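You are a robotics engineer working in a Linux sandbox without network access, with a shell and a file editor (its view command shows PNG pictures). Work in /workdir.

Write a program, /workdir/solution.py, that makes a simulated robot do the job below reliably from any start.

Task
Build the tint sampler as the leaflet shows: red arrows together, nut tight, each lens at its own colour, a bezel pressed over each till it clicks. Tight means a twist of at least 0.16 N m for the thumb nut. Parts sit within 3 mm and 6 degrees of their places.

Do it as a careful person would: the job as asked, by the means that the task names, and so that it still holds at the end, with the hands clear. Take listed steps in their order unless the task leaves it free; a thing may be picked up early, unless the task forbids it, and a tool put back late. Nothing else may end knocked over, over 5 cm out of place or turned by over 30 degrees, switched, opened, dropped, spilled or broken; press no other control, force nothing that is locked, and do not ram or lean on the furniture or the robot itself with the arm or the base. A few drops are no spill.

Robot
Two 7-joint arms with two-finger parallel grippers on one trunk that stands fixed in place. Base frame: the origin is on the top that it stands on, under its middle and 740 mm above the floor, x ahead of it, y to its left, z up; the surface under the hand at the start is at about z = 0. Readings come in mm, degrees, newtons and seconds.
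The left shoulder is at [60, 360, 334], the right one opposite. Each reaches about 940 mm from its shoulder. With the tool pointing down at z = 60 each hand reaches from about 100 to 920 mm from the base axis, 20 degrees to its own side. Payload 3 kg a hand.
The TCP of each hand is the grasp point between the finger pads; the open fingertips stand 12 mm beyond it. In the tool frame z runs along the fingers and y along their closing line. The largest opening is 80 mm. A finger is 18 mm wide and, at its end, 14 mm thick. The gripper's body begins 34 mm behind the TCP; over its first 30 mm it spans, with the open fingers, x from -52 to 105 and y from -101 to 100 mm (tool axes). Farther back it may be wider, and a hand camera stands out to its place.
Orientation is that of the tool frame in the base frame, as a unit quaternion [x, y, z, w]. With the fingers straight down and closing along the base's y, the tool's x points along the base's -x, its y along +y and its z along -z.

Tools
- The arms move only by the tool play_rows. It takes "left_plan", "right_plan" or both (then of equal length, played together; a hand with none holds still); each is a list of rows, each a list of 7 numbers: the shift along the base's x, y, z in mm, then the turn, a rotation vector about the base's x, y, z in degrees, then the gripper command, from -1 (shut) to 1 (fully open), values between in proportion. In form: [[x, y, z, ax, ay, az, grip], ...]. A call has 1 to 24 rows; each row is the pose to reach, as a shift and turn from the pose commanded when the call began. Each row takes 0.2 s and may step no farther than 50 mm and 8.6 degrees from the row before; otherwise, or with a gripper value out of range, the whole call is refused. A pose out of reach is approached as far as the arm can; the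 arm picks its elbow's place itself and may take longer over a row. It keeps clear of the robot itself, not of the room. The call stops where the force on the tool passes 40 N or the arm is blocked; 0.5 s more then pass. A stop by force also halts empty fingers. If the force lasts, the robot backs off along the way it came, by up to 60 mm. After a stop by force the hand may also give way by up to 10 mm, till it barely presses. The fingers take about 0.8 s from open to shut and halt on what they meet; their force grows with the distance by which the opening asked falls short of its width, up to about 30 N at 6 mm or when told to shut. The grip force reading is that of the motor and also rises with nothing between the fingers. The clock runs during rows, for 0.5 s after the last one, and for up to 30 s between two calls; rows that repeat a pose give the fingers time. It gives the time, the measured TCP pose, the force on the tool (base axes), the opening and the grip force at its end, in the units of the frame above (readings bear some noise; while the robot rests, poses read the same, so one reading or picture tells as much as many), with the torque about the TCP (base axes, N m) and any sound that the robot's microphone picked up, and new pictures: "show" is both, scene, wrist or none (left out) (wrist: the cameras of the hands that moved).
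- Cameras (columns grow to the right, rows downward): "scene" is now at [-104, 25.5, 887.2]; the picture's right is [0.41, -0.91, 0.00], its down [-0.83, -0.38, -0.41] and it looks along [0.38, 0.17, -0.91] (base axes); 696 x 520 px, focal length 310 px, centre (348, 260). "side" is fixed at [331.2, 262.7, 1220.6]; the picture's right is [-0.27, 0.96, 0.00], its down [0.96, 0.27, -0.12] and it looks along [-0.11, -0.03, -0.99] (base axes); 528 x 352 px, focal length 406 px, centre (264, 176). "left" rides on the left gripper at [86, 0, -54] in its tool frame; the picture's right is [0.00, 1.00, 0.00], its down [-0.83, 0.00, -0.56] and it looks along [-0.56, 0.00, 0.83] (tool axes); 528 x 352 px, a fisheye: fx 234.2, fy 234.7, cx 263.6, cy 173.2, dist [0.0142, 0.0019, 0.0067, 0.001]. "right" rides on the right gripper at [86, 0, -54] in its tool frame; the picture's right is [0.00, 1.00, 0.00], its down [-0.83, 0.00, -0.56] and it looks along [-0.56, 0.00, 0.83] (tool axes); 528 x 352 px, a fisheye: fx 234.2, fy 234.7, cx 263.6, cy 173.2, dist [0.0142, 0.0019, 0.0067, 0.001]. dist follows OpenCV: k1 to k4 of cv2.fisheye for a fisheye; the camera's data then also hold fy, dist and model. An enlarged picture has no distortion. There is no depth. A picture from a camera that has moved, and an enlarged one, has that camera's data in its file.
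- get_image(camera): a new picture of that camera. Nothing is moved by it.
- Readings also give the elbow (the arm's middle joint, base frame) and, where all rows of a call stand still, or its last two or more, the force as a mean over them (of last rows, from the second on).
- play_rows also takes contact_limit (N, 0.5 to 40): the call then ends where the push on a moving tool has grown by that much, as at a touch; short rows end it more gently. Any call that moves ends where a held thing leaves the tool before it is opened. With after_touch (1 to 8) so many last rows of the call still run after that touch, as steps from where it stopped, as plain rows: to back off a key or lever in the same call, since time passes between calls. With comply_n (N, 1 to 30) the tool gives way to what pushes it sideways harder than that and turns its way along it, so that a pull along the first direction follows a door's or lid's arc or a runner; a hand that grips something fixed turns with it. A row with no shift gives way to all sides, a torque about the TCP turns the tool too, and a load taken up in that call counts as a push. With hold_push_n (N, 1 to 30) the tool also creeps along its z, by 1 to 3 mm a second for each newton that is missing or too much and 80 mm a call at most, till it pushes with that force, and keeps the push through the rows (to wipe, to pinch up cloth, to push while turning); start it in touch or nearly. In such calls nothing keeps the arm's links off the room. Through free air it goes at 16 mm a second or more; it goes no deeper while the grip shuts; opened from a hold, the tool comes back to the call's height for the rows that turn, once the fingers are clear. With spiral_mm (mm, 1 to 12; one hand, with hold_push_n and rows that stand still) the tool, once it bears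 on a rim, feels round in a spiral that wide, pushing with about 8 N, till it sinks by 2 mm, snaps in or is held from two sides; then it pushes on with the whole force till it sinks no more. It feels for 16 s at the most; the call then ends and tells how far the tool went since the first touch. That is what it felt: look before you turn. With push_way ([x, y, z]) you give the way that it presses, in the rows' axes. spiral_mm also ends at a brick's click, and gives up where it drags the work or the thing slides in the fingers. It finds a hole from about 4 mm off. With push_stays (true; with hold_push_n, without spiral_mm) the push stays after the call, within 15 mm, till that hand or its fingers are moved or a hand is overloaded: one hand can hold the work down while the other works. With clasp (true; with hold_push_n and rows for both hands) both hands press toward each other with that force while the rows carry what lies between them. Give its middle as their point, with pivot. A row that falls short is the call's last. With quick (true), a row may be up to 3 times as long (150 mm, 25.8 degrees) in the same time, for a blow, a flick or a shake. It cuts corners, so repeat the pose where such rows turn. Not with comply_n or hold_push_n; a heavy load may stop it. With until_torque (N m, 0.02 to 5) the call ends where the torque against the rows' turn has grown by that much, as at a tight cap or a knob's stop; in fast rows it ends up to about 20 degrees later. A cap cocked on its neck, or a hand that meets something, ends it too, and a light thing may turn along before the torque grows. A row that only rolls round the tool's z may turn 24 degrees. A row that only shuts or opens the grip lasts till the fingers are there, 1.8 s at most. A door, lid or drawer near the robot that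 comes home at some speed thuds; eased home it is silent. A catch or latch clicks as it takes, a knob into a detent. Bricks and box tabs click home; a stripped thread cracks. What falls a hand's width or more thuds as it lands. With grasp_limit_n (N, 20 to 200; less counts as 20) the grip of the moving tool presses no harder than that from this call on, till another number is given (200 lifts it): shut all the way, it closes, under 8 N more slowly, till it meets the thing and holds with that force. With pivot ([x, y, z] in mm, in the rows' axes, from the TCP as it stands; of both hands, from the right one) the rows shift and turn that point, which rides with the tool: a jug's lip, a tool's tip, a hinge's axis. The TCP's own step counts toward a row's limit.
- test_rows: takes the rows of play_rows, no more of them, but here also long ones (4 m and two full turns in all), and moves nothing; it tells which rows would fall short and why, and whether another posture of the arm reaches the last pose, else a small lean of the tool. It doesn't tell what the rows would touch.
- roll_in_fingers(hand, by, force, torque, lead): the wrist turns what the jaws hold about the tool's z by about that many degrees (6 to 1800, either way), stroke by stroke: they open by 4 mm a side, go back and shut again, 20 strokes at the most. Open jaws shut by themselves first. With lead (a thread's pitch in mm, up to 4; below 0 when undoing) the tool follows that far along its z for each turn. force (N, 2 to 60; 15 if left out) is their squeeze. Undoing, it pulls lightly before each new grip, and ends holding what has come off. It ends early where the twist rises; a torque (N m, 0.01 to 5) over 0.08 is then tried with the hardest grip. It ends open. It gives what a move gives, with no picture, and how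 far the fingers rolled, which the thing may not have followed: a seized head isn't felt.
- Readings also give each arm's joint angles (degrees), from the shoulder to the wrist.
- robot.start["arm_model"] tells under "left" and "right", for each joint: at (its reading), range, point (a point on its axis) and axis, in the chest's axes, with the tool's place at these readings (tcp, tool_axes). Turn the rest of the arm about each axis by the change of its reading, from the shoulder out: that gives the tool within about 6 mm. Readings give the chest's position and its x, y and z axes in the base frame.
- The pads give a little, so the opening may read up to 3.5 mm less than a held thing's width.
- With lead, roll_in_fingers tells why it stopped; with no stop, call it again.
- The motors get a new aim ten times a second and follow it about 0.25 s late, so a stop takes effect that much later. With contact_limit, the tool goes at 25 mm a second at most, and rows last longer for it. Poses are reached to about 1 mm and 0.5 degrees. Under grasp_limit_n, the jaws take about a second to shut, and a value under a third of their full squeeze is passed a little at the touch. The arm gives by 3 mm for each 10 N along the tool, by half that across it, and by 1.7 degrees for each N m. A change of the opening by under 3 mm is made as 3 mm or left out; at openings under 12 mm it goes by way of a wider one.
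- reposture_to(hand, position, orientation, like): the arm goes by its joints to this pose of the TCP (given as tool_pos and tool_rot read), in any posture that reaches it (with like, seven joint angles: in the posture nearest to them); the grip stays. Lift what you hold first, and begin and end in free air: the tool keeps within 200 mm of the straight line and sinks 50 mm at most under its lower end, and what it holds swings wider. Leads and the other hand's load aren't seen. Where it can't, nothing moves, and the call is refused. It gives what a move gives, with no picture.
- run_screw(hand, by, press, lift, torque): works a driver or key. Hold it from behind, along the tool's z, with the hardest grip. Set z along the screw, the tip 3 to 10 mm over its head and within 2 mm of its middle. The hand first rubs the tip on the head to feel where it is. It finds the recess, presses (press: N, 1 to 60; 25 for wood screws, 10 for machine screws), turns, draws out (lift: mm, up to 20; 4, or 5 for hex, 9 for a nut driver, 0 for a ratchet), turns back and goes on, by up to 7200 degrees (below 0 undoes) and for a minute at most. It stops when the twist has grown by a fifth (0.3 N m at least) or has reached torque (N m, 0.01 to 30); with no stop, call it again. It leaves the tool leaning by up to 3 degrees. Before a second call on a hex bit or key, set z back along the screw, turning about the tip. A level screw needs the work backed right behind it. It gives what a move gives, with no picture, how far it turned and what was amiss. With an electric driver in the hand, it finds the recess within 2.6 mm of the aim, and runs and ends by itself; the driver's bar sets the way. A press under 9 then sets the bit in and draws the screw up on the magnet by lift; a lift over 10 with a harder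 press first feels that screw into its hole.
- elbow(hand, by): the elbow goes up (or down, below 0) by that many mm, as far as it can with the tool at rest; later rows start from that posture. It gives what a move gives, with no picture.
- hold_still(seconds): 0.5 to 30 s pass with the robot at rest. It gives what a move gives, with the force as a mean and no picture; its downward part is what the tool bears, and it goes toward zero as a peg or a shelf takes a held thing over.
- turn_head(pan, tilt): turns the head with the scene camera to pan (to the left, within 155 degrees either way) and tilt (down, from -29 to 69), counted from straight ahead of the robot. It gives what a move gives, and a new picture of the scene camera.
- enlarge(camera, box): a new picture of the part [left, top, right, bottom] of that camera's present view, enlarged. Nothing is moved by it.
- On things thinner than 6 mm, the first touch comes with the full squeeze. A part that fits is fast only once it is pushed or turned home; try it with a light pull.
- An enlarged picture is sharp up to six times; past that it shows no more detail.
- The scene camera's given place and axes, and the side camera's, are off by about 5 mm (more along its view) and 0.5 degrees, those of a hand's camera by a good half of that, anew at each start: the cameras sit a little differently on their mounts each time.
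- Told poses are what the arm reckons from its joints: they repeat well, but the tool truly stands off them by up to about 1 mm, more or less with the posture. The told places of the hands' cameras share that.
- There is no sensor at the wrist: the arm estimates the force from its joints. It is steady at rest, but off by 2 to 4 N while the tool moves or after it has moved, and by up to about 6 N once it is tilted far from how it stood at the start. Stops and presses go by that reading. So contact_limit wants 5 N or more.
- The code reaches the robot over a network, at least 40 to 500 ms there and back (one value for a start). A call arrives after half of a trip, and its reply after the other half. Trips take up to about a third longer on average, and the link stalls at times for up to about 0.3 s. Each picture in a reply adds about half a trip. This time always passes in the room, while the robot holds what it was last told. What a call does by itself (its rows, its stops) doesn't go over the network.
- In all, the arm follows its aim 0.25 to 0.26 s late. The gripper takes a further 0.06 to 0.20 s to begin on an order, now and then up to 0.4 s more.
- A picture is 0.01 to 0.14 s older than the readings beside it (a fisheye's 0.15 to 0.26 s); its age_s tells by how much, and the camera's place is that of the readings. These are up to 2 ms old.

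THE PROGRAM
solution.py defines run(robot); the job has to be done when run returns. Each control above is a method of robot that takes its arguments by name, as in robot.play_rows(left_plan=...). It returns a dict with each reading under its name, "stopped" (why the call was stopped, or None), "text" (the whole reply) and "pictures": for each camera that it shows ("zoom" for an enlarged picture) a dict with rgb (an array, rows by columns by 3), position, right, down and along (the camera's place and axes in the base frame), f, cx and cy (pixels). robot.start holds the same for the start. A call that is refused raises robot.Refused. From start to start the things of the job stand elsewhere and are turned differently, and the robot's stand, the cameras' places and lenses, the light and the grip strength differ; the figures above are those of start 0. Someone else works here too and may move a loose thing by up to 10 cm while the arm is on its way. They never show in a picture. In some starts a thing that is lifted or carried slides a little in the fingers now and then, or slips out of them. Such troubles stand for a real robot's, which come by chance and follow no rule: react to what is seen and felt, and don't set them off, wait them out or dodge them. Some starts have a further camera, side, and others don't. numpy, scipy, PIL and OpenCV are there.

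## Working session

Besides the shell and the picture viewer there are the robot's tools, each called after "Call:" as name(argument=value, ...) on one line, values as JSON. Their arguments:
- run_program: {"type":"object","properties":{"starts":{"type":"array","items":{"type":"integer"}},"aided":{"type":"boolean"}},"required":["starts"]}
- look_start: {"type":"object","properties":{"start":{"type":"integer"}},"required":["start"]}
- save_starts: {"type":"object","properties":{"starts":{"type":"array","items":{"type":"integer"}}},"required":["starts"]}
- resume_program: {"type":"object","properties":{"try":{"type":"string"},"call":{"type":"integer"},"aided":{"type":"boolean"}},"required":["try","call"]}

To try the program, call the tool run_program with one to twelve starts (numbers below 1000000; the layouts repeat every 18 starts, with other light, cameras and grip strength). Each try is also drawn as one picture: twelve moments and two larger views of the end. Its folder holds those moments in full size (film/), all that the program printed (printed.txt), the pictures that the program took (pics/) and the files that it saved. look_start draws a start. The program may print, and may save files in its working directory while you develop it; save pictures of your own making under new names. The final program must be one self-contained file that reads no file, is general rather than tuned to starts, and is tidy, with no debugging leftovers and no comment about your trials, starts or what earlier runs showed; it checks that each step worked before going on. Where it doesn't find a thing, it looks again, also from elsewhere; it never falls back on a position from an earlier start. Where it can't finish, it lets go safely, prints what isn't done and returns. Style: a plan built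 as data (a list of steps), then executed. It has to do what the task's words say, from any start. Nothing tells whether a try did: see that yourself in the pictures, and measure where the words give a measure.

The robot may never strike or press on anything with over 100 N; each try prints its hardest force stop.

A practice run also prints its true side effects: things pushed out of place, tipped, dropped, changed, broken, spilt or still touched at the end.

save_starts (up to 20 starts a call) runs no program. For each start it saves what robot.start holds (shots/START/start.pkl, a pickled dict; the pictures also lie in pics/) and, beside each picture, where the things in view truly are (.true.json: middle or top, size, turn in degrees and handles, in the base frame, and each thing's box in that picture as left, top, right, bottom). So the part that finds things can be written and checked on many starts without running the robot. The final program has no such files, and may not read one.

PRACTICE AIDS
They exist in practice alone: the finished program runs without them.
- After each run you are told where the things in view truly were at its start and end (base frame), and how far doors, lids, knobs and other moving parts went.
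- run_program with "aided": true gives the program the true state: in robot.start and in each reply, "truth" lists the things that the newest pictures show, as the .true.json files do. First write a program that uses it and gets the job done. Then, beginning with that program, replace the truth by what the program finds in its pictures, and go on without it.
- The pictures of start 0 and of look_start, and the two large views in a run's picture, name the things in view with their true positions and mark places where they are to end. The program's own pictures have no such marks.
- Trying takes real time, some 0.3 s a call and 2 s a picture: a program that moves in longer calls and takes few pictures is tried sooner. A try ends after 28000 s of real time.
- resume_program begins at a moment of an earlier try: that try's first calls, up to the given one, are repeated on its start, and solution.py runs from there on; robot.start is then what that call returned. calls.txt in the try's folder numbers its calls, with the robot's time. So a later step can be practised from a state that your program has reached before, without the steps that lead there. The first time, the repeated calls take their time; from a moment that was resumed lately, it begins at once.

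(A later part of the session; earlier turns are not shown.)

View /workdir/v/a.png

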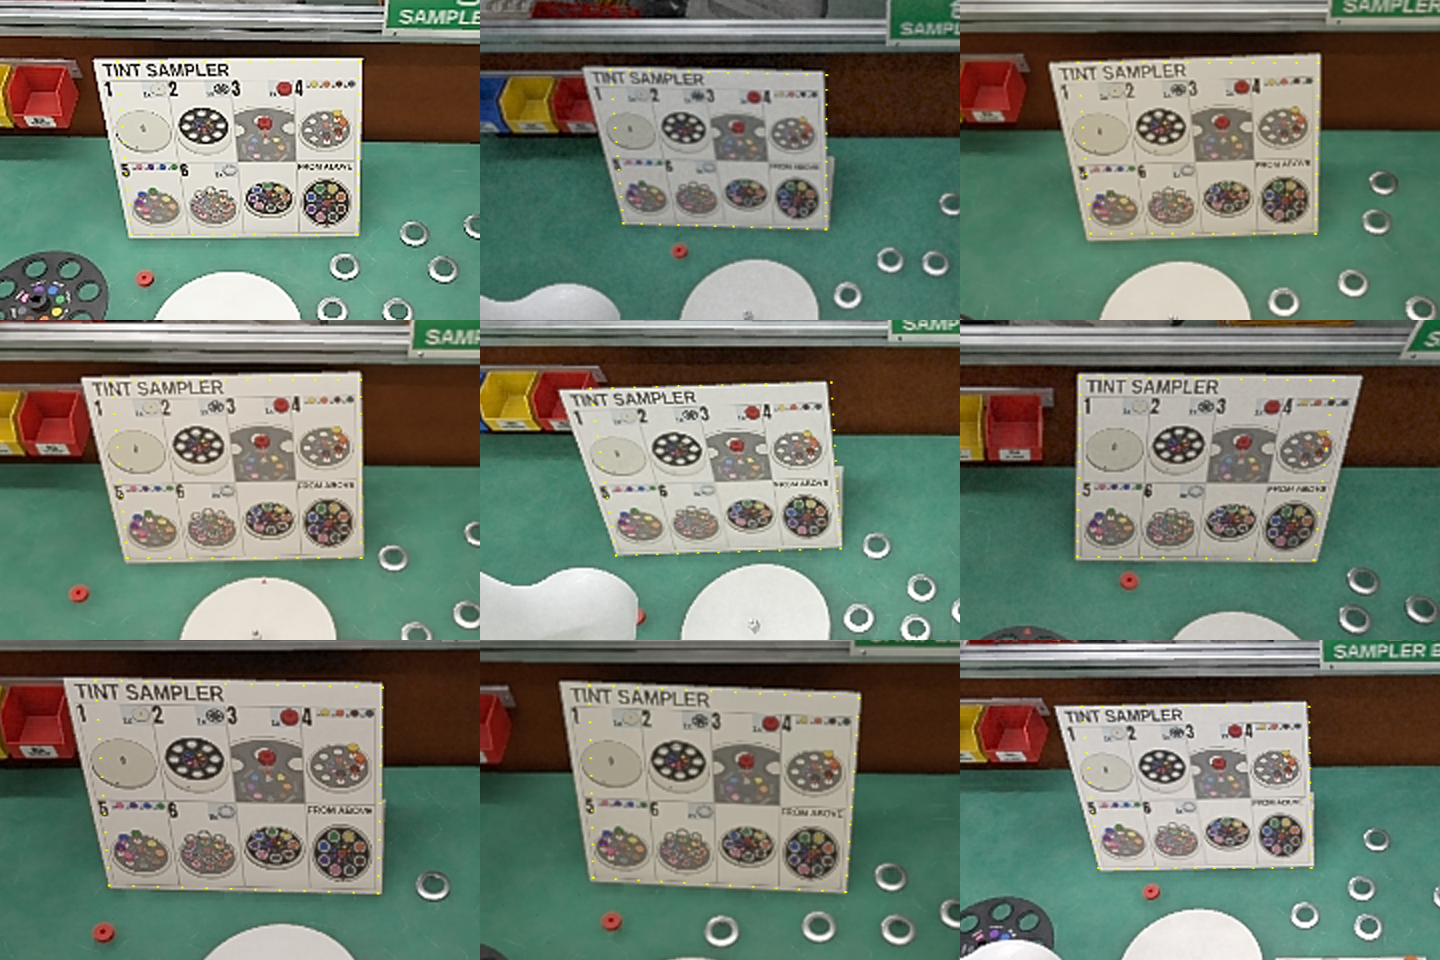

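```bash
cd /workdir; ls; wc -l src/*; cat src/a_head.py src/b_view.py
```

```text
__pycache__
dev.py
lay.py
m1.pkl
m1.py
m10.py
m11.py
m12.py
m13.py
m2.py
m3.py
m4.py
m5.py
m6.py
m7.py
m8.py
m9.py
meas.py
mont.py
pics
runs
shots
solution.py
src
start0
t1.py
t2.py
t3.py
t4.py
v
xcommon.py
xl.py
   98 src/a_head.py
  180 src/b_view.py
   92 src/c_parts.py
   56 src/d_find.py
   91 src/e_arm.py
  137 src/f_hand.py
  149 src/g_room.py
  803 total
"""Builds the tint sampler: wheel on the foot, thumb nut tight, eight lenses, eight bezels.

Lengths are in mm and angles in degrees, in the base frame unless a name says otherwise.
"""
from collections import namedtuple

import cv2
import numpy as np
from scipy.ndimage import gaussian_filter1d, map_coordinates, maximum_filter
from scipy.optimize import linear_sum_assignment
from scipy.spatial.transform import Rotation

# ---------------------------------------------------------------- poses

UP = np.array([0.0, 0.0, 1.0])


def turn(vector):
    """The rotation matrix of a rotation vector."""
    return Rotation.from_rotvec(np.array(vector, float), degrees=True).as_matrix()


def turn_of(matrix):
    return Rotation.from_matrix(matrix).as_rotvec(degrees=True)


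def heading(degrees):
    """Level unit vectors at these angles from the x axis."""
    a = np.radians(degrees)
    return np.stack([np.cos(a), np.sin(a), np.zeros_like(a)], -1)


def bearing(vector):
    return np.degrees(np.arctan2(vector[..., 1], vector[..., 0]))


def wrap(degrees):
    return (degrees + 180.0) % 360.0 - 180.0


def apart(a, b):
    """The level distance between points."""
    return np.linalg.norm((np.asarray(a) - b)[..., :2], axis=-1)


class Pose:
    """A frame: its origin p and its axes as the columns of R."""

    def __init__(self, p, R=np.eye(3)):
        self.p, self.R = np.array(p, float), np.array(R, float)

    def __matmul__(self, other):
        return Pose(self(other.p), self.R @ other.R)

    def __call__(self, points):
        return np.asarray(points, float) @ self.R.T + self.p

    def inverse(self):
        return Pose(-self.p @ self.R, self.R.T)

    def shifted(self, by):
        return Pose(self.p + by, self.R)

    def turned(self, by, about=None):
        about = self.p if about is None else about
        return Pose(about + turn(by) @ (self.p - about), turn(by) @ self.R)

    @property
    def yaw(self):
        return float(bearing(self.R[:, 0]))

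    @property
    def tilt(self):
        return float(np.degrees(np.arccos(min(1.0, abs(self.R[2, 2])))))


def level(p, yaw=0.0):
    return Pose(p, turn(yaw * UP))


def pointing_down(p, yaw):
    """The tool with its fingers down and its camera looking along the heading yaw."""
    return Pose(p, turn(yaw * UP) @ np.diag([-1.0, 1.0, -1.0]))


def unit(vectors):
    return vectors / (np.linalg.norm(vectors, axis=-1, keepdims=True) + 1e-12)


def dot(a, b):
    return (a * b).sum(-1, keepdims=True)


def grid(*axes):
    """Every combination of the values, one to a row."""
    return np.stack(np.meshgrid(*axes, indexing="ij"), -1).reshape(-1, len(axes)).astype(float)


# ---------------------------------------------------------------- pictures

Outline = namedtuple("Outline", "points tangents")
Fit = namedtuple("Fit", "pose support")


def circle(x, y, z, radius, step=2.0):
    angles = np.linspace(0, 360, int(np.clip(2 * np.pi * radius / step, 24, 180)), endpoint=False)
    return Outline([x, y, z] + radius * heading(angles), heading(angles + 90))


def line(start, end, count=20):
    return Outline(np.linspace(start, end, count), np.tile(unit(np.subtract(end, start)), (count, 1)))


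def joined(outlines):
    return Outline(*(np.vstack(arrays) for arrays in zip(*outlines)))


def in_sight(outline, eye, tubes):
    """The part of an outline that upright tubes (x, y, inner and outer radius, foot, top) don't hide."""
    points = outline.points
    slope = (eye - points)[:, :2] / (eye - points)[:, 2:]
    seen = np.ones(len(points), bool)
    for x, y, inner, outer, foot, top in tubes:
        start = points[:, :2] - [x, y]
        low, high = np.maximum(foot - points[:, 2], 0.3), top - points[:, 2]
        nearest = np.clip(-(start * slope).sum(1) / ((slope ** 2).sum(1) + 1e-9), low, high)
        radii = [np.linalg.norm(start + slope * rise[:, None], axis=1) for rise in (low, high, nearest)]
        seen &= (high < low) | (np.max(radii, 0) < inner) | (np.min(radii, 0) > outer)
    return Outline(points[seen], outline.tangents[seen])


def thin_edges(rgb, blur):
    """Edges one pixel wide, as complex numbers of doubled angle whose size nears 1 on a clear edge."""
    smooth = cv2.GaussianBlur(rgb, (0, 0), blur)
    slope = (cv2.Sobel(smooth, cv2.CV_32F, 1, 0) + 1j * cv2.Sobel(smooth, cv2.CV_32F, 0, 1)) * blur / 8
    doubled = (slope ** 2).sum(2)
    gradient = 100 * np.sqrt(doubled)
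    ridge = cv2.Canny(gradient.real.astype(np.int16), gradient.imag.astype(np.int16), 50, 70, L2gradient=True) > 0
    return ridge * doubled / (np.abs(doubled) + (0.04 * (smooth.mean(2) + 16)) ** 2)


def widened(edges, width):
    """Thin edges spread out to this many pixels."""
    real, imaginary = (cv2.GaussianBlur(part.astype(np.float32), (0, 0), width) for part in (edges.real, edges.imag))
    field = (real + 1j * imaginary) * width * np.sqrt(2 * np.pi)
    return field / np.maximum(1, np.abs(field))


def told_camera(picture):
    axes = np.column_stack([picture["right"], picture["down"], picture["along"]])
    return Pose(picture["position"], Rotation.from_matrix(axes).as_matrix())


class View:
    """A picture with its camera, and a mask of the pixels that are worth looking at."""

    def __init__(self, picture, camera):
        self.rgb = np.asarray(picture["rgb"], np.float32)
        self.camera = camera
        self.focal = np.array([picture["f"], picture.get("fy", picture["f"])])
        self.centre = np.array([picture["cx"], picture["cy"]])
        self.fisheye = picture.get("dist")
        self.size = np.array(self.rgb.shape[1::-1])
        self.open = np.ones(self.rgb.shape[:2], np.uint8)
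        if self.fisheye is not None:
            rows, columns = np.indices(self.open.shape)
            self.open[np.hypot(columns - self.centre[0], rows - self.centre[1]) > 1.08 * self.focal[0]] = 0

    def project(self, points):
        local = (np.asarray(points, float) - self.camera.p) @ self.camera.R
        if self.fisheye is None:
            return local[..., :2] / np.maximum(local[..., 2:], 1.0) * self.focal + self.centre
        off = np.linalg.norm(local[..., :2], axis=-1, keepdims=True) + 1e-9
        angle = np.arctan2(off, local[..., 2:])
        bent = angle * np.polyval([*self.fisheye[::-1], 1.0], angle ** 2)
        return local[..., :2] / off * bent * self.focal + self.centre

    def scale(self, points):
        """Pixels for each mm at these points."""
        return self.focal[0] / np.linalg.norm(np.asarray(points) - self.camera.p, axis=-1)

    def hide(self, points):
        """Masks the convex body with these corners."""
        hull = cv2.convexHull(np.clip(self.project(points), -8000, 8000).astype(np.int32))
        cv2.fillConvexPoly(self.open, hull, 0)

    def shows(self, pixels):
        inside = ((pixels > 3) & (pixels < self.size - 3)).all(-1)
        at = np.clip(pixels, 0, self.size - 1).astype(int)
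        return inside & (self.open[at[..., 1], at[..., 0]] > 0)

    def sample(self, pixels):
        at = [pixels[..., 1] - 0.5, pixels[..., 0] - 0.5]
        return np.stack([map_coordinates(self.rgb[..., k], at, order=1, mode="nearest") for k in range(3)], -1)

    def colours(self, points):
        """The colours at those of the points that are in the picture."""
        pixels = self.project(points)
        return self.sample(pixels[self.shows(pixels)])

    def trace(self, outline, pose):
        """An outline in the picture: its pixels and their normals."""
        pixels = self.project(pose(outline.points))
        along = unit(self.project(pose(outline.points + 0.1 * outline.tangents)) - pixels)
        return pixels, along[:, ::-1] * [1, -1]

    def edges(self, pixels, normals, reach):
        """The clearest edge within reach (pixels) across each point: its pixel and its contrast."""
        steps = np.arange(-np.ceil(reach.max()) - 3, np.ceil(reach.max()) + 3.1, 0.5)
        across = pixels[:, None] + steps[:, None] * normals[:, None]
        along = normals[:, None, ::-1] * [1, -1]
        profiles = np.mean([self.sample(across + k * along) for k in (-2.4, -1.2, 0, 1.2, 2.4)], 0)
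        slope = np.linalg.norm(gaussian_filter1d(profiles, 2.0, axis=1, order=1, mode="nearest"), axis=2)
        before, here, after = slope[:, :-2], slope[:, 1:-1], slope[:, 2:]
        off = steps[1:-1] / reach[:, None]
        merit = here * (here >= before) * (here > after) * (np.abs(off) <= 1) * (1 - 0.6 * off ** 2)
        rows, best = np.arange(len(pixels)), merit.argmax(1)
        before, here, after = before[rows, best], here[rows, best], after[rows, best]
        shift = steps[1:-1][best] + 0.25 * (before - after) / np.minimum(before - 2 * here + after, -1e-9)
        found = merit[rows, best] > 0
        return pixels + (shift * found)[:, None] * normals, found * here / (profiles[rows, best + 1].mean(1) + 16)

    def refine(self, outline, guess, spread, change):
        """Moves a pose, from a first change of the guess, till its outline lies on the picture's edges."""
        def moved(change):
            return guess @ Pose(change[:3], turn(change[3:]))

        stiffness = np.diag(1 / np.square(spread))
        for reach in (0.8, 0.6, 0.4):
            pixels, normals = self.trace(outline, moved(change))
            width = np.maximum(reach * self.scale(moved(change)(outline.points)), 1.5)
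            seen = self.shows(pixels + normals * width[:, None]) & self.shows(pixels - normals * width[:, None])
            if seen.sum() < 20:
                return Fit(guess, 0.0)
            points, normals, width = outline.points[seen], normals[seen], width[seen]
            edges, contrast = self.edges(pixels[seen], normals, width)
            trust = np.clip((contrast - 0.006) / 0.02, 0, 1)

            def misses(change):
                return ((self.project(moved(change)(points)) - edges) * normals).sum(1)

            slopes = np.column_stack([(misses(change + 0.01 * e) - misses(change)) / 0.01 for e in np.eye(6)])
            for _ in range(4):
                miss = misses(change)
                weight = 0.25 * trust / (1 + (miss / (0.5 * width)) ** 2) ** 2
                change = change - np.linalg.solve(slopes.T @ (slopes * weight[:, None]) + stiffness,
                                                  slopes.T @ (miss * weight) + stiffness @ change)
        return Fit(moved(change), float(np.mean((trust > 0.2) & (np.abs(misses(change)) < 0.6 * width))))

    def locate(self, shape, guess, spread):
        """Fits a shape to the picture; the support is the share of its visible outline that lies on edges.

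        spread holds the expected errors of the guess: three shifts and three turns in its own axes.
        """
        outline = in_sight(shape.outline, guess.inverse()(self.camera.p), shape.tubes)
        pixels, normals = self.trace(outline, guess)
        seen = np.flatnonzero(self.shows(pixels))
        if len(seen) < 20:
            return Fit(guess, 0.0)
        seen = seen[::1 + len(seen) // 200]
        facing = (normals[seen, 0] - 1j * normals[seen, 1]) ** 2
        scale = np.median(self.scale(guess(outline.points[seen])))
        edges = thin_edges(self.rgb, np.clip(0.35 * scale, 1.0, 1.8)) * self.open
        lever = np.repeat([1.0, np.degrees(1 / shape.radius)], 3)
        random = np.random.default_rng(0)
        changes = random.normal(size=(2400, 6)) * spread
        for tolerance in (1.2, 0.6, 0.3):
            turns = guess.R @ turn(changes[:, 3:])
            pixels = self.project(outline.points[seen] @ turns.transpose(0, 2, 1) + guess(changes[:, None, :3]))
            at = np.clip(pixels, 0, self.size - 1).astype(int)
            field = widened(edges, max(0.8, tolerance * scale))
            scores = (field[at[..., 1], at[..., 0]] * facing).real.mean(1) - 0.004 * ((changes / spread) ** 2).sum(1)
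            best = changes[np.argsort(-scores)[:40]]
            jitter = np.minimum(0.5 * np.asarray(spread), 0.6 * tolerance * lever)
            changes = np.repeat(best, 20, 0) + random.normal(size=(800, 6)) * jitter
        return max((self.refine(outline, guess, spread, change) for change in best[:12:4]), key=lambda fit: fit.support)
```

```bash
cd /workdir; cat src/c_parts.py src/d_find.py
```

```text
# ---------------------------------------------------------------- the parts
# Each part's frame stands in the middle of its underside; the x axis points at the red arrow.

FOOT_RADIUS, FOOT_TOP, STUD_TOP, PITCH = 125.7, 22.0, 58.0, 1.25
WHEEL_RADIUS, PLATE, WINDOW, RIM_TOP, HUB_RADIUS, HUB_TOP = 112.8, 4.0, 17.57, 7.5, 16.5, 24.0
RIM_RADIUS = 22.9
NUT_RADIUS, NUT_HEIGHT = 14.9, 15.0
LENS_RADIUS, LENS_EDGE, PEG_TOP = 20.0, 4.5, 20.0
BEZEL_RADIUS, BEZEL_HOLE, BEZEL_WALL, BEZEL_TOP = 26.5, 17.4, 8.25, 9.0
POCKET_ANGLES = 22.5 + 45.0 * np.arange(8)
POCKETS = 80.0 * heading(POCKET_ANGLES) + PLATE * UP
DOTS = 32.0 * heading(POCKET_ANGLES) + PLATE * UP

LEAFLET_DEPTH, LEAFLET_WIDTH, LEAFLET_HEIGHT = 223.0, 420.0, 197.0
TRAY_TOP = 8.0

# The room that each kind takes up, as posts round its axis: radius and top.
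BULK = {
    "foot": [(FOOT_RADIUS, FOOT_TOP), (10.0, STUD_TOP)],
    "wheel": [(WHEEL_RADIUS, RIM_TOP), (HUB_RADIUS, HUB_TOP)],
    "nut": [(NUT_RADIUS, NUT_HEIGHT)],
    "lens": [(LENS_RADIUS, LENS_EDGE + 1.5)],
    "bezel": [(BEZEL_RADIUS, BEZEL_TOP)],
}

Shape = namedtuple("Shape", "outline tubes radius height")


def wheel_shape(covered=(), nut=False):
    """The wheel, with bezels on the covered pockets."""
    edges = [circle(*dot, 7.68) for dot in DOTS] + [circle(0, 0, z, WHEEL_RADIUS, 4.0) for z in (0.0, PLATE)]
    tubes = [(0, 0, -1, HUB_RADIUS, PLATE, HUB_TOP + NUT_HEIGHT * nut), (0, 0, 104, WHEEL_RADIUS, 0.0, PLATE)]
    for index, (x, y, _) in enumerate(POCKETS):
        if index in covered:
            tubes.append((x, y, -1, BEZEL_RADIUS, PLATE, PLATE + BEZEL_WALL))
            edges += [circle(x, y, PLATE + BEZEL_WALL, BEZEL_RADIUS), circle(x, y, PLATE + BEZEL_TOP, BEZEL_HOLE)]
        else:
            tubes += [(x, y, WINDOW, RIM_RADIUS, 0.0, PLATE), (x, y, 20.5, RIM_RADIUS, PLATE, RIM_TOP)]
            edges += [circle(x, y, z, WINDOW) for z in (0.0, PLATE)] + [circle(x, y, RIM_TOP, RIM_RADIUS, 3.0)]
    return Shape(joined(edges), tubes, WHEEL_RADIUS, PLATE)


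def foot_shape():
    edges = [circle(0, 0, z, FOOT_RADIUS, 4.0) for z in (0.0, FOOT_TOP)]
    return Shape(joined(edges), [(0, 0, -1, FOOT_RADIUS, 0.0, FOOT_TOP)], FOOT_RADIUS, FOOT_TOP)


def ring_shape(radius, wall, hole=None, top=None, lip=None, waist=0.0):
    edges = [circle(0, 0, z, radius, 1.0) for z in (waist, wall)]
    edges += [circle(0, 0, z, hole, 1.0) for z in (top, lip) if z is not None]
    return Shape(joined(edges), [(0, 0, hole or -1, radius, 0.0, wall)], radius, wall)


SHAPES = {
    "foot": foot_shape(),
    "wheel": wheel_shape(),
    "nut": ring_shape(NUT_RADIUS, NUT_HEIGHT, 4.3, NUT_HEIGHT, waist=6.2),
    "lens": ring_shape(LENS_RADIUS, LENS_EDGE),
    "bezel": ring_shape(BEZEL_RADIUS, BEZEL_WALL, BEZEL_HOLE, BEZEL_TOP, 5.7),
}


def visible(shape, pose, view):
    return in_sight(shape.outline, pose.inverse()(view.camera.p), shape.tubes)


def leaflet_border(margin):
    """Points round the sloping leaflet, this far outside its edge; its frame lies in the middle of its lower edge."""
    slope = np.array([LEAFLET_DEPTH, 0.0, LEAFLET_HEIGHT])
    low, high, side = -margin * unit(slope), slope + margin * unit(slope), np.array([0, LEAFLET_WIDTH / 2 + margin, 0])
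    corners = [low - side, low + side, high + side, high - side]
    return np.vstack([np.linspace(corners[k - 1], corners[k], 12) for k in range(4)])


def envelope(pose, radius, height):
    """Points round the foot and the top of a cylinder."""
    ring = radius * heading(np.arange(0, 360, 30))
    return pose(np.vstack([ring, ring + height * UP]))


class Thing:
    """A part of the sampler; a lens is named by its colour."""

    def __init__(self, kind, pose):
        self.kind, self.pose, self.name, self.colour, self.fitted = kind, pose, kind, None, False

    @property
    def posts(self):
        x, y, z = self.pose.p
        return [(x, y, radius, z + top) for radius, top in BULK[self.kind]]


# ---------------------------------------------------------------- finding things

def spots(view, shape, lies, centre, reach):
    """Where a shape best matches the edges within reach of a point: Fits, the best first.

    lies are the poses, at x = y = 0, in which it may lie. The search runs in the picture as it would look from above.
    """
    centre, eye = np.array([*centre[:2], lies[0].p[2] + shape.height]), view.camera.p
    step = min(3.0, shape.radius / 20)
    half = int((reach + 1.4 * shape.radius) / step)
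    offsets = step * np.arange(-half, half + 1)
    pixels = view.project(centre + grid(offsets, offsets, [0])).reshape(len(offsets), -1, 2)
    zoom = step * view.scale(centre)
    rgb = cv2.remap(cv2.GaussianBlur(view.rgb, (0, 0), 0.35 * zoom), (pixels - 0.5).astype(np.float32), None, cv2.INTER_LINEAR)
    field = widened(thin_edges(rgb, max(1.0, 0.7 / zoom)) * view.shows(pixels), 1.2)

    def flattened(points):
        return (eye + (points - eye) * (centre[2] - eye[2]) / (points[:, 2:] - eye[2]) - centre)[:, :2] / step

    found = []
    for lie in lies:
        growth = (centre[2] - eye[2]) / (lie.p[2] + shape.height - eye[2])
        pose = lie.shifted((eye + (centre - eye) / growth) * [1, 1, 0])
        outline = visible(shape, pose, view)
        points = flattened(pose(outline.points))
        along = unit(flattened(pose(outline.points + 0.1 * outline.tangents)) - points)
        size = int(np.abs(points).max()) + 1
        pattern = np.zeros((2 * size + 1, 2 * size + 1), complex)
        np.add.at(pattern, tuple(np.round(points).astype(int).T + size), (along[:, 0] - 1j * along[:, 1]) ** 2 / len(points))
        scores = sum(cv2.filter2D(part(field).astype(np.float32), -1, part(pattern), borderType=cv2.BORDER_CONSTANT)
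                     for part in (np.real, np.imag))
        for row, column in np.argwhere((scores == maximum_filter(scores, 15)) & (scores > 0.2)):
            shift = np.array([offsets[row], offsets[column], 0.0])
            if np.abs(shift).max() <= reach:
                found.append(Fit(pose.shifted(shift / growth), float(scores[row, column])))
    distinct = []
    for spot in sorted(found, key=lambda spot: -spot.support)[:200]:
        if all(apart(spot.pose.p, other.pose.p) > shape.radius for other in distinct):
            distinct.append(spot)
    return distinct


def find_leaflet(view):
    """The leaflet is the sloping sheet that is whiter than all that lies round it."""
    white = cv2.GaussianBlur(view.rgb.min(2), (0, 0), 1.5) / np.percentile(view.rgb.min(2), 95)
    best = np.array([500.0, 0.0, 0.0])
    for reach, step in (([250, 650, 30], [14, 14, 5]), ([15, 15, 5], [3, 3, 1])):
        tries = best + grid(*(np.arange(-r, r + 1, s) for r, s in zip(reach, step)))
        axes, places = turn(tries[:, 2:] * UP).transpose(0, 2, 1), tries[:, None] * [1, 1, 0]
        pixels = (view.project(leaflet_border(margin) @ axes + places) for margin in (-9, 9))
        inside, outside = (white[at[..., 1], at[..., 0]] for at in (np.clip(at, 0, view.size - 1).astype(int) for at in pixels))
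        scores = np.clip(inside - outside, -0.4, 0.4).mean(1)
        best = tries[scores.argmax()]
    return Fit(level(best * [1, 1, 0], best[2]), float(scores.max() / 0.4))
```

```bash
cd /workdir; cat src/e_arm.py src/f_hand.py
```

```text
# ---------------------------------------------------------------- the arms

TIP = 11.5  # from the grasp point to the fingertips
FULL_OPENING = 80.0
ROW_SHIFT, ROW_TURN, ROW_ROLL, ROWS = 40.0, 8.0, 23.0, 24
STRETCHED = 35.0  # the elbow's reading at which the arm is nearly straight


def spin(axis, degrees):
    """Rotation matrices about one axis by each of the angles."""
    cross = np.cross(np.eye(3), axis)
    a = np.radians(degrees)[:, None, None]
    return np.eye(3) + np.sin(a) * cross + (1 - np.cos(a)) * (cross @ cross)


def angle_between(a, b):
    return np.arccos(np.clip(unit(a) @ unit(b), -1, 1))


class Chain:
    """An arm's kinematics, for many postures at once.

    The wrist sits to one side of the tool's axis. Its swing round that axis, which is 0 with the wrist
    between the tool and the shoulder, picks one of the postures that reach a pose.
    """

    def __init__(self, model, chest):
        self.zero, self.range = np.array(model["at"]), np.array(model["range"])
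        self.range[3, 0] = STRETCHED
        self.points = chest(model["point"])
        self.axes = unit(np.array(model["axis"]) @ chest.R.T)
        self.tool = chest @ Pose(model["tcp"], Rotation.from_matrix(np.transpose(model["tool_axes"])).as_matrix())
        self.shoulder, _, upper_end, elbow, wrist = self.points[:5]
        down = self.tool.R[:, 2]
        self.drop = (self.tool.p - wrist) @ down
        aside = self.tool.p - wrist - self.drop * down
        self.offset = np.linalg.norm(aside)
        self.bones = np.linalg.norm([elbow - self.shoulder, wrist - elbow], axis=1)
        hinge = np.cross(upper_end - self.shoulder, elbow - upper_end)
        senses = np.array([UP, hinge, upper_end - self.shoulder, hinge, wrist - elbow, np.cross(aside, down), down])
        self.directions = np.vstack([self.axes * np.sign(dot(self.axes, senses)), self.tool.R[:, 0]])
        self.bends = angle_between(self.directions[2], elbow - self.shoulder), \
            angle_between(self.directions[4], wrist - elbow)

    def forward(self, postures):
        """The joints' points and directions, and the tool's place and axes."""
        R, p = np.tile(np.eye(3), (len(postures), 1, 1)), np.zeros((len(postures), 3))
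        points, directions = [], []
        for point, axis, direction, change in zip(self.points, self.axes, self.directions, (postures - self.zero).T):
            points.append(R @ point + p)
            directions.append(R @ direction)
            R = R @ spin(axis, change)
            p = points[-1] - R @ point
        return np.stack(points, 1), np.stack(directions, 1), R @ self.tool.p + p, R @ self.tool.R

    def solve(self, places, yaws, swings=0.0, flips=1.0):
        """The postures that point the tool down at these places; NaN where there is none.

        A flip of -1 gives the same place of the elbow with the shoulder turned the other way round.
        """
        places, yaws, swings = np.broadcast_arrays(np.atleast_2d(places), np.c_[yaws], np.c_[swings])
        outward = heading(bearing(places - self.shoulder) + swings[:, 0])
        across = np.cross(UP, outward)
        span = places + self.drop * UP - self.offset * outward - self.shoulder
        length, along = np.linalg.norm(span, axis=1, keepdims=True), unit(span)
        upper, lower = self.bones
        with np.errstate(invalid="ignore", divide="ignore"):
            rise = np.arccos((upper ** 2 + length ** 2 - lower ** 2) / (2 * upper * length)) + self.bends[0]
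            fall = np.arccos((lower ** 2 + length ** 2 - upper ** 2) / (2 * lower * length)) + self.bends[1]
            side = unit(across - dot(across, along) * along)
            lean = dot(along, across) / np.tan(fall) / dot(side, across)
            top = np.cross(along, side)
            elbow = lean * side + np.sqrt(1 - lean ** 2) * top * np.sign(top[:, 2:])
        upper_arm, hinge = np.cos(rise) * along + np.sin(rise) * elbow, np.cross(elbow, along)
        pitch = unit(np.cross(UP, upper_arm))
        wanted = [pitch * np.sign(dot(pitch, hinge)) * np.c_[flips], upper_arm, hinge,
                  np.cos(fall) * along - np.sin(fall) * elbow, across, -UP, -heading(yaws[:, 0])]
        R, changes = np.tile(np.eye(3), (len(places), 1, 1)), []
        for axis, direction, want in zip(self.axes, self.directions[1:], wanted):
            have = R @ direction
            changes.append(np.degrees(np.arctan2(dot(R @ axis, np.cross(have, want)), dot(have, want)))[:, 0])
            R = R @ spin(axis, changes[-1])
        middle = self.range.mean(1)
        return middle + wrap(self.zero + np.transpose(changes) - middle)

    def slack(self, postures):
        """How far the tightest joint is from its end; joints that turn far in a short move count for less."""
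        left = np.minimum(postures - self.range[:, 0], self.range[:, 1] - postures) / [5, 2, 5, 1, 2, 1, 2]
        return np.nan_to_num(left, nan=-90.0).min(-1)


# ---------------------------------------------------------------- the hands

MOUNT = Pose([86.2, 0.0, -53.8], turn([0, -34.22, 0]) @ [[0, -1, 0], [1, 0, 0], [0, 0, 1]])
SHUT = 0.0


class Setback(Exception):
    """Something went wrong that another try may mend."""


class Link:
    """The robot, with its newest readings."""

    def __init__(self, robot):
        self.robot, self.readings = robot, robot.start

    def __call__(self, control, **arguments):
        try:
            reply = getattr(self.robot, control)(**arguments)
        except self.robot.Refused as refusal:
            raise Setback(f"{control} was refused: {refusal}") from None
        if "left_tool_pos" in reply:
            self.readings = reply
        return reply

    def enlarged(self, name, whole, pixels):
        """An enlarged view of the square round these pixels of a camera's whole view."""
        low, high = np.clip(pixels.min(0), 0, whole.size), np.clip(pixels.max(0), 0, whole.size)
        half = np.clip((high - low).max() / 2, whole.size[0] / 12, whole.size[1] / 2)
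        middle = np.clip((low + high) / 2, half, whole.size - half)
        box = [int(round(edge)) for edge in (*(middle - half), *(middle + half))]
        return View(self("enlarge", camera=name, box=box)["pictures"]["zoom"], whole.camera)


def pad_shape(width):
    """The borders of the black finger pads, in the tool frame."""
    borders = [([8.64, 9.33, -6.0], [8.64, 9.33, 7.5]), ([7.0, 8.25, -6.55], [-7.5, 8.25, -6.55]),
               ([8.64, 2.5, 8.5], [8.64, 7.5, 8.5]), ([-8.64, 2.5, -6.55], [-8.64, 7.5, -6.55])]
    edges = [line(*(np.add(ends, [0, width / 2, 0]) * [1, side, 1])) for ends in borders for side in (-1, 1)]
    return Shape(joined(edges), [], width / 2, 0.0)


class Hand:
    """One arm with its gripper and camera. Its aim is the pose that the tool would take in free air."""

    def __init__(self, link, side):
        start = link.robot.start
        self.link, self.side, self.lens = link, side, start["pictures"][side]
        self.chain = Chain(start["arm_model"][side], Pose(start["chest position"], np.transpose(start["chest axes"])))
        self.outward = np.sign(self.chain.shoulder[1])
        self.mount, self.aim, self.opening = MOUNT, self.pose, FULL_OPENING
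        self.load = self.hold = None  # the thing in the fingers, and its pose in the tool frame

    def reading(self, name):
        return np.array(self.link.readings[f"{self.side}_{name}"], float)

    @property
    def pose(self):
        return Pose(self.reading("tool_pos"), Rotation.from_quat(self.reading("tool_rot")).as_matrix())

    @property
    def posture(self):
        return self.reading("joint angles")

    @property
    def width(self):
        return float(self.reading("width"))

    def play(self, poses, **options):
        """Plays one row for each pose."""
        grip = 2 * self.opening / FULL_OPENING - 1
        rows = [[*(pose.p - self.aim.p), *turn_of(pose.R @ self.aim.R.T), grip] for pose in poses]
        reply = self.link("play_rows", **{f"{self.side}_plan": np.round(rows, 3).tolist()}, **options)
        self.aim = self.pose if reply["stopped"] else poses[-1]
        return reply

    def way(self, goal, step=ROW_SHIFT, start=None):
        """Poses along the straight way to the goal."""
        start = start or self.aim
        shift, spin_by = goal.p - start.p, turn_of(goal.R @ start.R.T)
        count = int(max(np.linalg.norm(shift) / step, np.linalg.norm(spin_by) / ROW_TURN)) + 1
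        return [start.turned(spin_by * share).shifted(shift * share) for share in np.arange(1, count + 1) / count]

    def move(self, goal, step=ROW_SHIFT, **options):
        """Goes straight to a pose in free air."""
        for _ in range(3):
            rows = self.way(goal, step) + [goal]
            for first in range(0, len(rows), ROWS):
                stopped = self.play(rows[first:first + ROWS], **options)["stopped"]
                if stopped:
                    raise Setback(f"the {self.side} hand stopped: {stopped}")
            self.aim = self.pose
            if np.linalg.norm(self.aim.p - goal.p) < 1.0:
                return
        if np.linalg.norm(self.aim.p - goal.p) > 3.0:
            raise Setback(f"the {self.side} hand fell short of its goal")

    def grip(self, opening):
        self.opening = opening
        return self.play([self.aim])

    def take_posture(self, posture):
        points, _, place, axes = self.chain.forward(posture[None])
        reply = self.link("reposture_to", hand=self.side, position=place[0].tolist(), like=posture.tolist(),
                          orientation=Rotation.from_matrix(axes[0]).as_quat().tolist())
        self.aim = self.pose
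        if reply["stopped"] or np.linalg.norm(self.reading("elbow") - points[0, 3]) > 60:
            raise Setback(f"the {self.side} arm did not reach its posture: {reply['stopped']}")

    def look(self, points=None):
        """The camera's view, enlarged round the points if there are any, with the hand masked."""
        tool = self.pose
        if points is None:
            view = View(self.link("get_image", camera=self.side)["pictures"][self.side], tool @ self.mount)
        else:
            whole = View(self.lens, tool @ self.mount)
            view = self.link.enlarged(self.side, whole, whole.project(points))
        for side in (-1, 1):
            outward = np.array([1, side, 1])
            pad = grid([-9.5, 9.5], self.width / 2 + np.array([-0.5, 15.0]), [-7.0, 10.0])
            root = grid([-12.0, 12.0], self.width / 2 + np.array([10.0, 30.0]), [-36.0])
            view.hide(tool(pad * outward))
            view.hide(tool(np.vstack([pad[pad[:, 2] < 0], root]) * outward))
        for y in range(-120, 120, 20):
            view.hide(tool(grid([-25.0, 25.0], [y, y + 20], [-32.0, -60.0])))
        return view

    def calibrate(self):
        """Finds where the camera truly sits from its picture of the open fingers."""
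        shape, whole = pad_shape(self.width), View(self.lens, MOUNT)
        view = self.link.enlarged(self.side, whole, whole.project(1.2 * shape.outline.points))
        fit = view.locate(shape, Pose([0, 0, 0]), np.array([3.0, 3.0, 3.0, 0.05, 0.05, 0.05]))
        if fit.support > 0.6:
            self.mount = fit.pose.inverse() @ MOUNT
        return fit.support > 0.6
```

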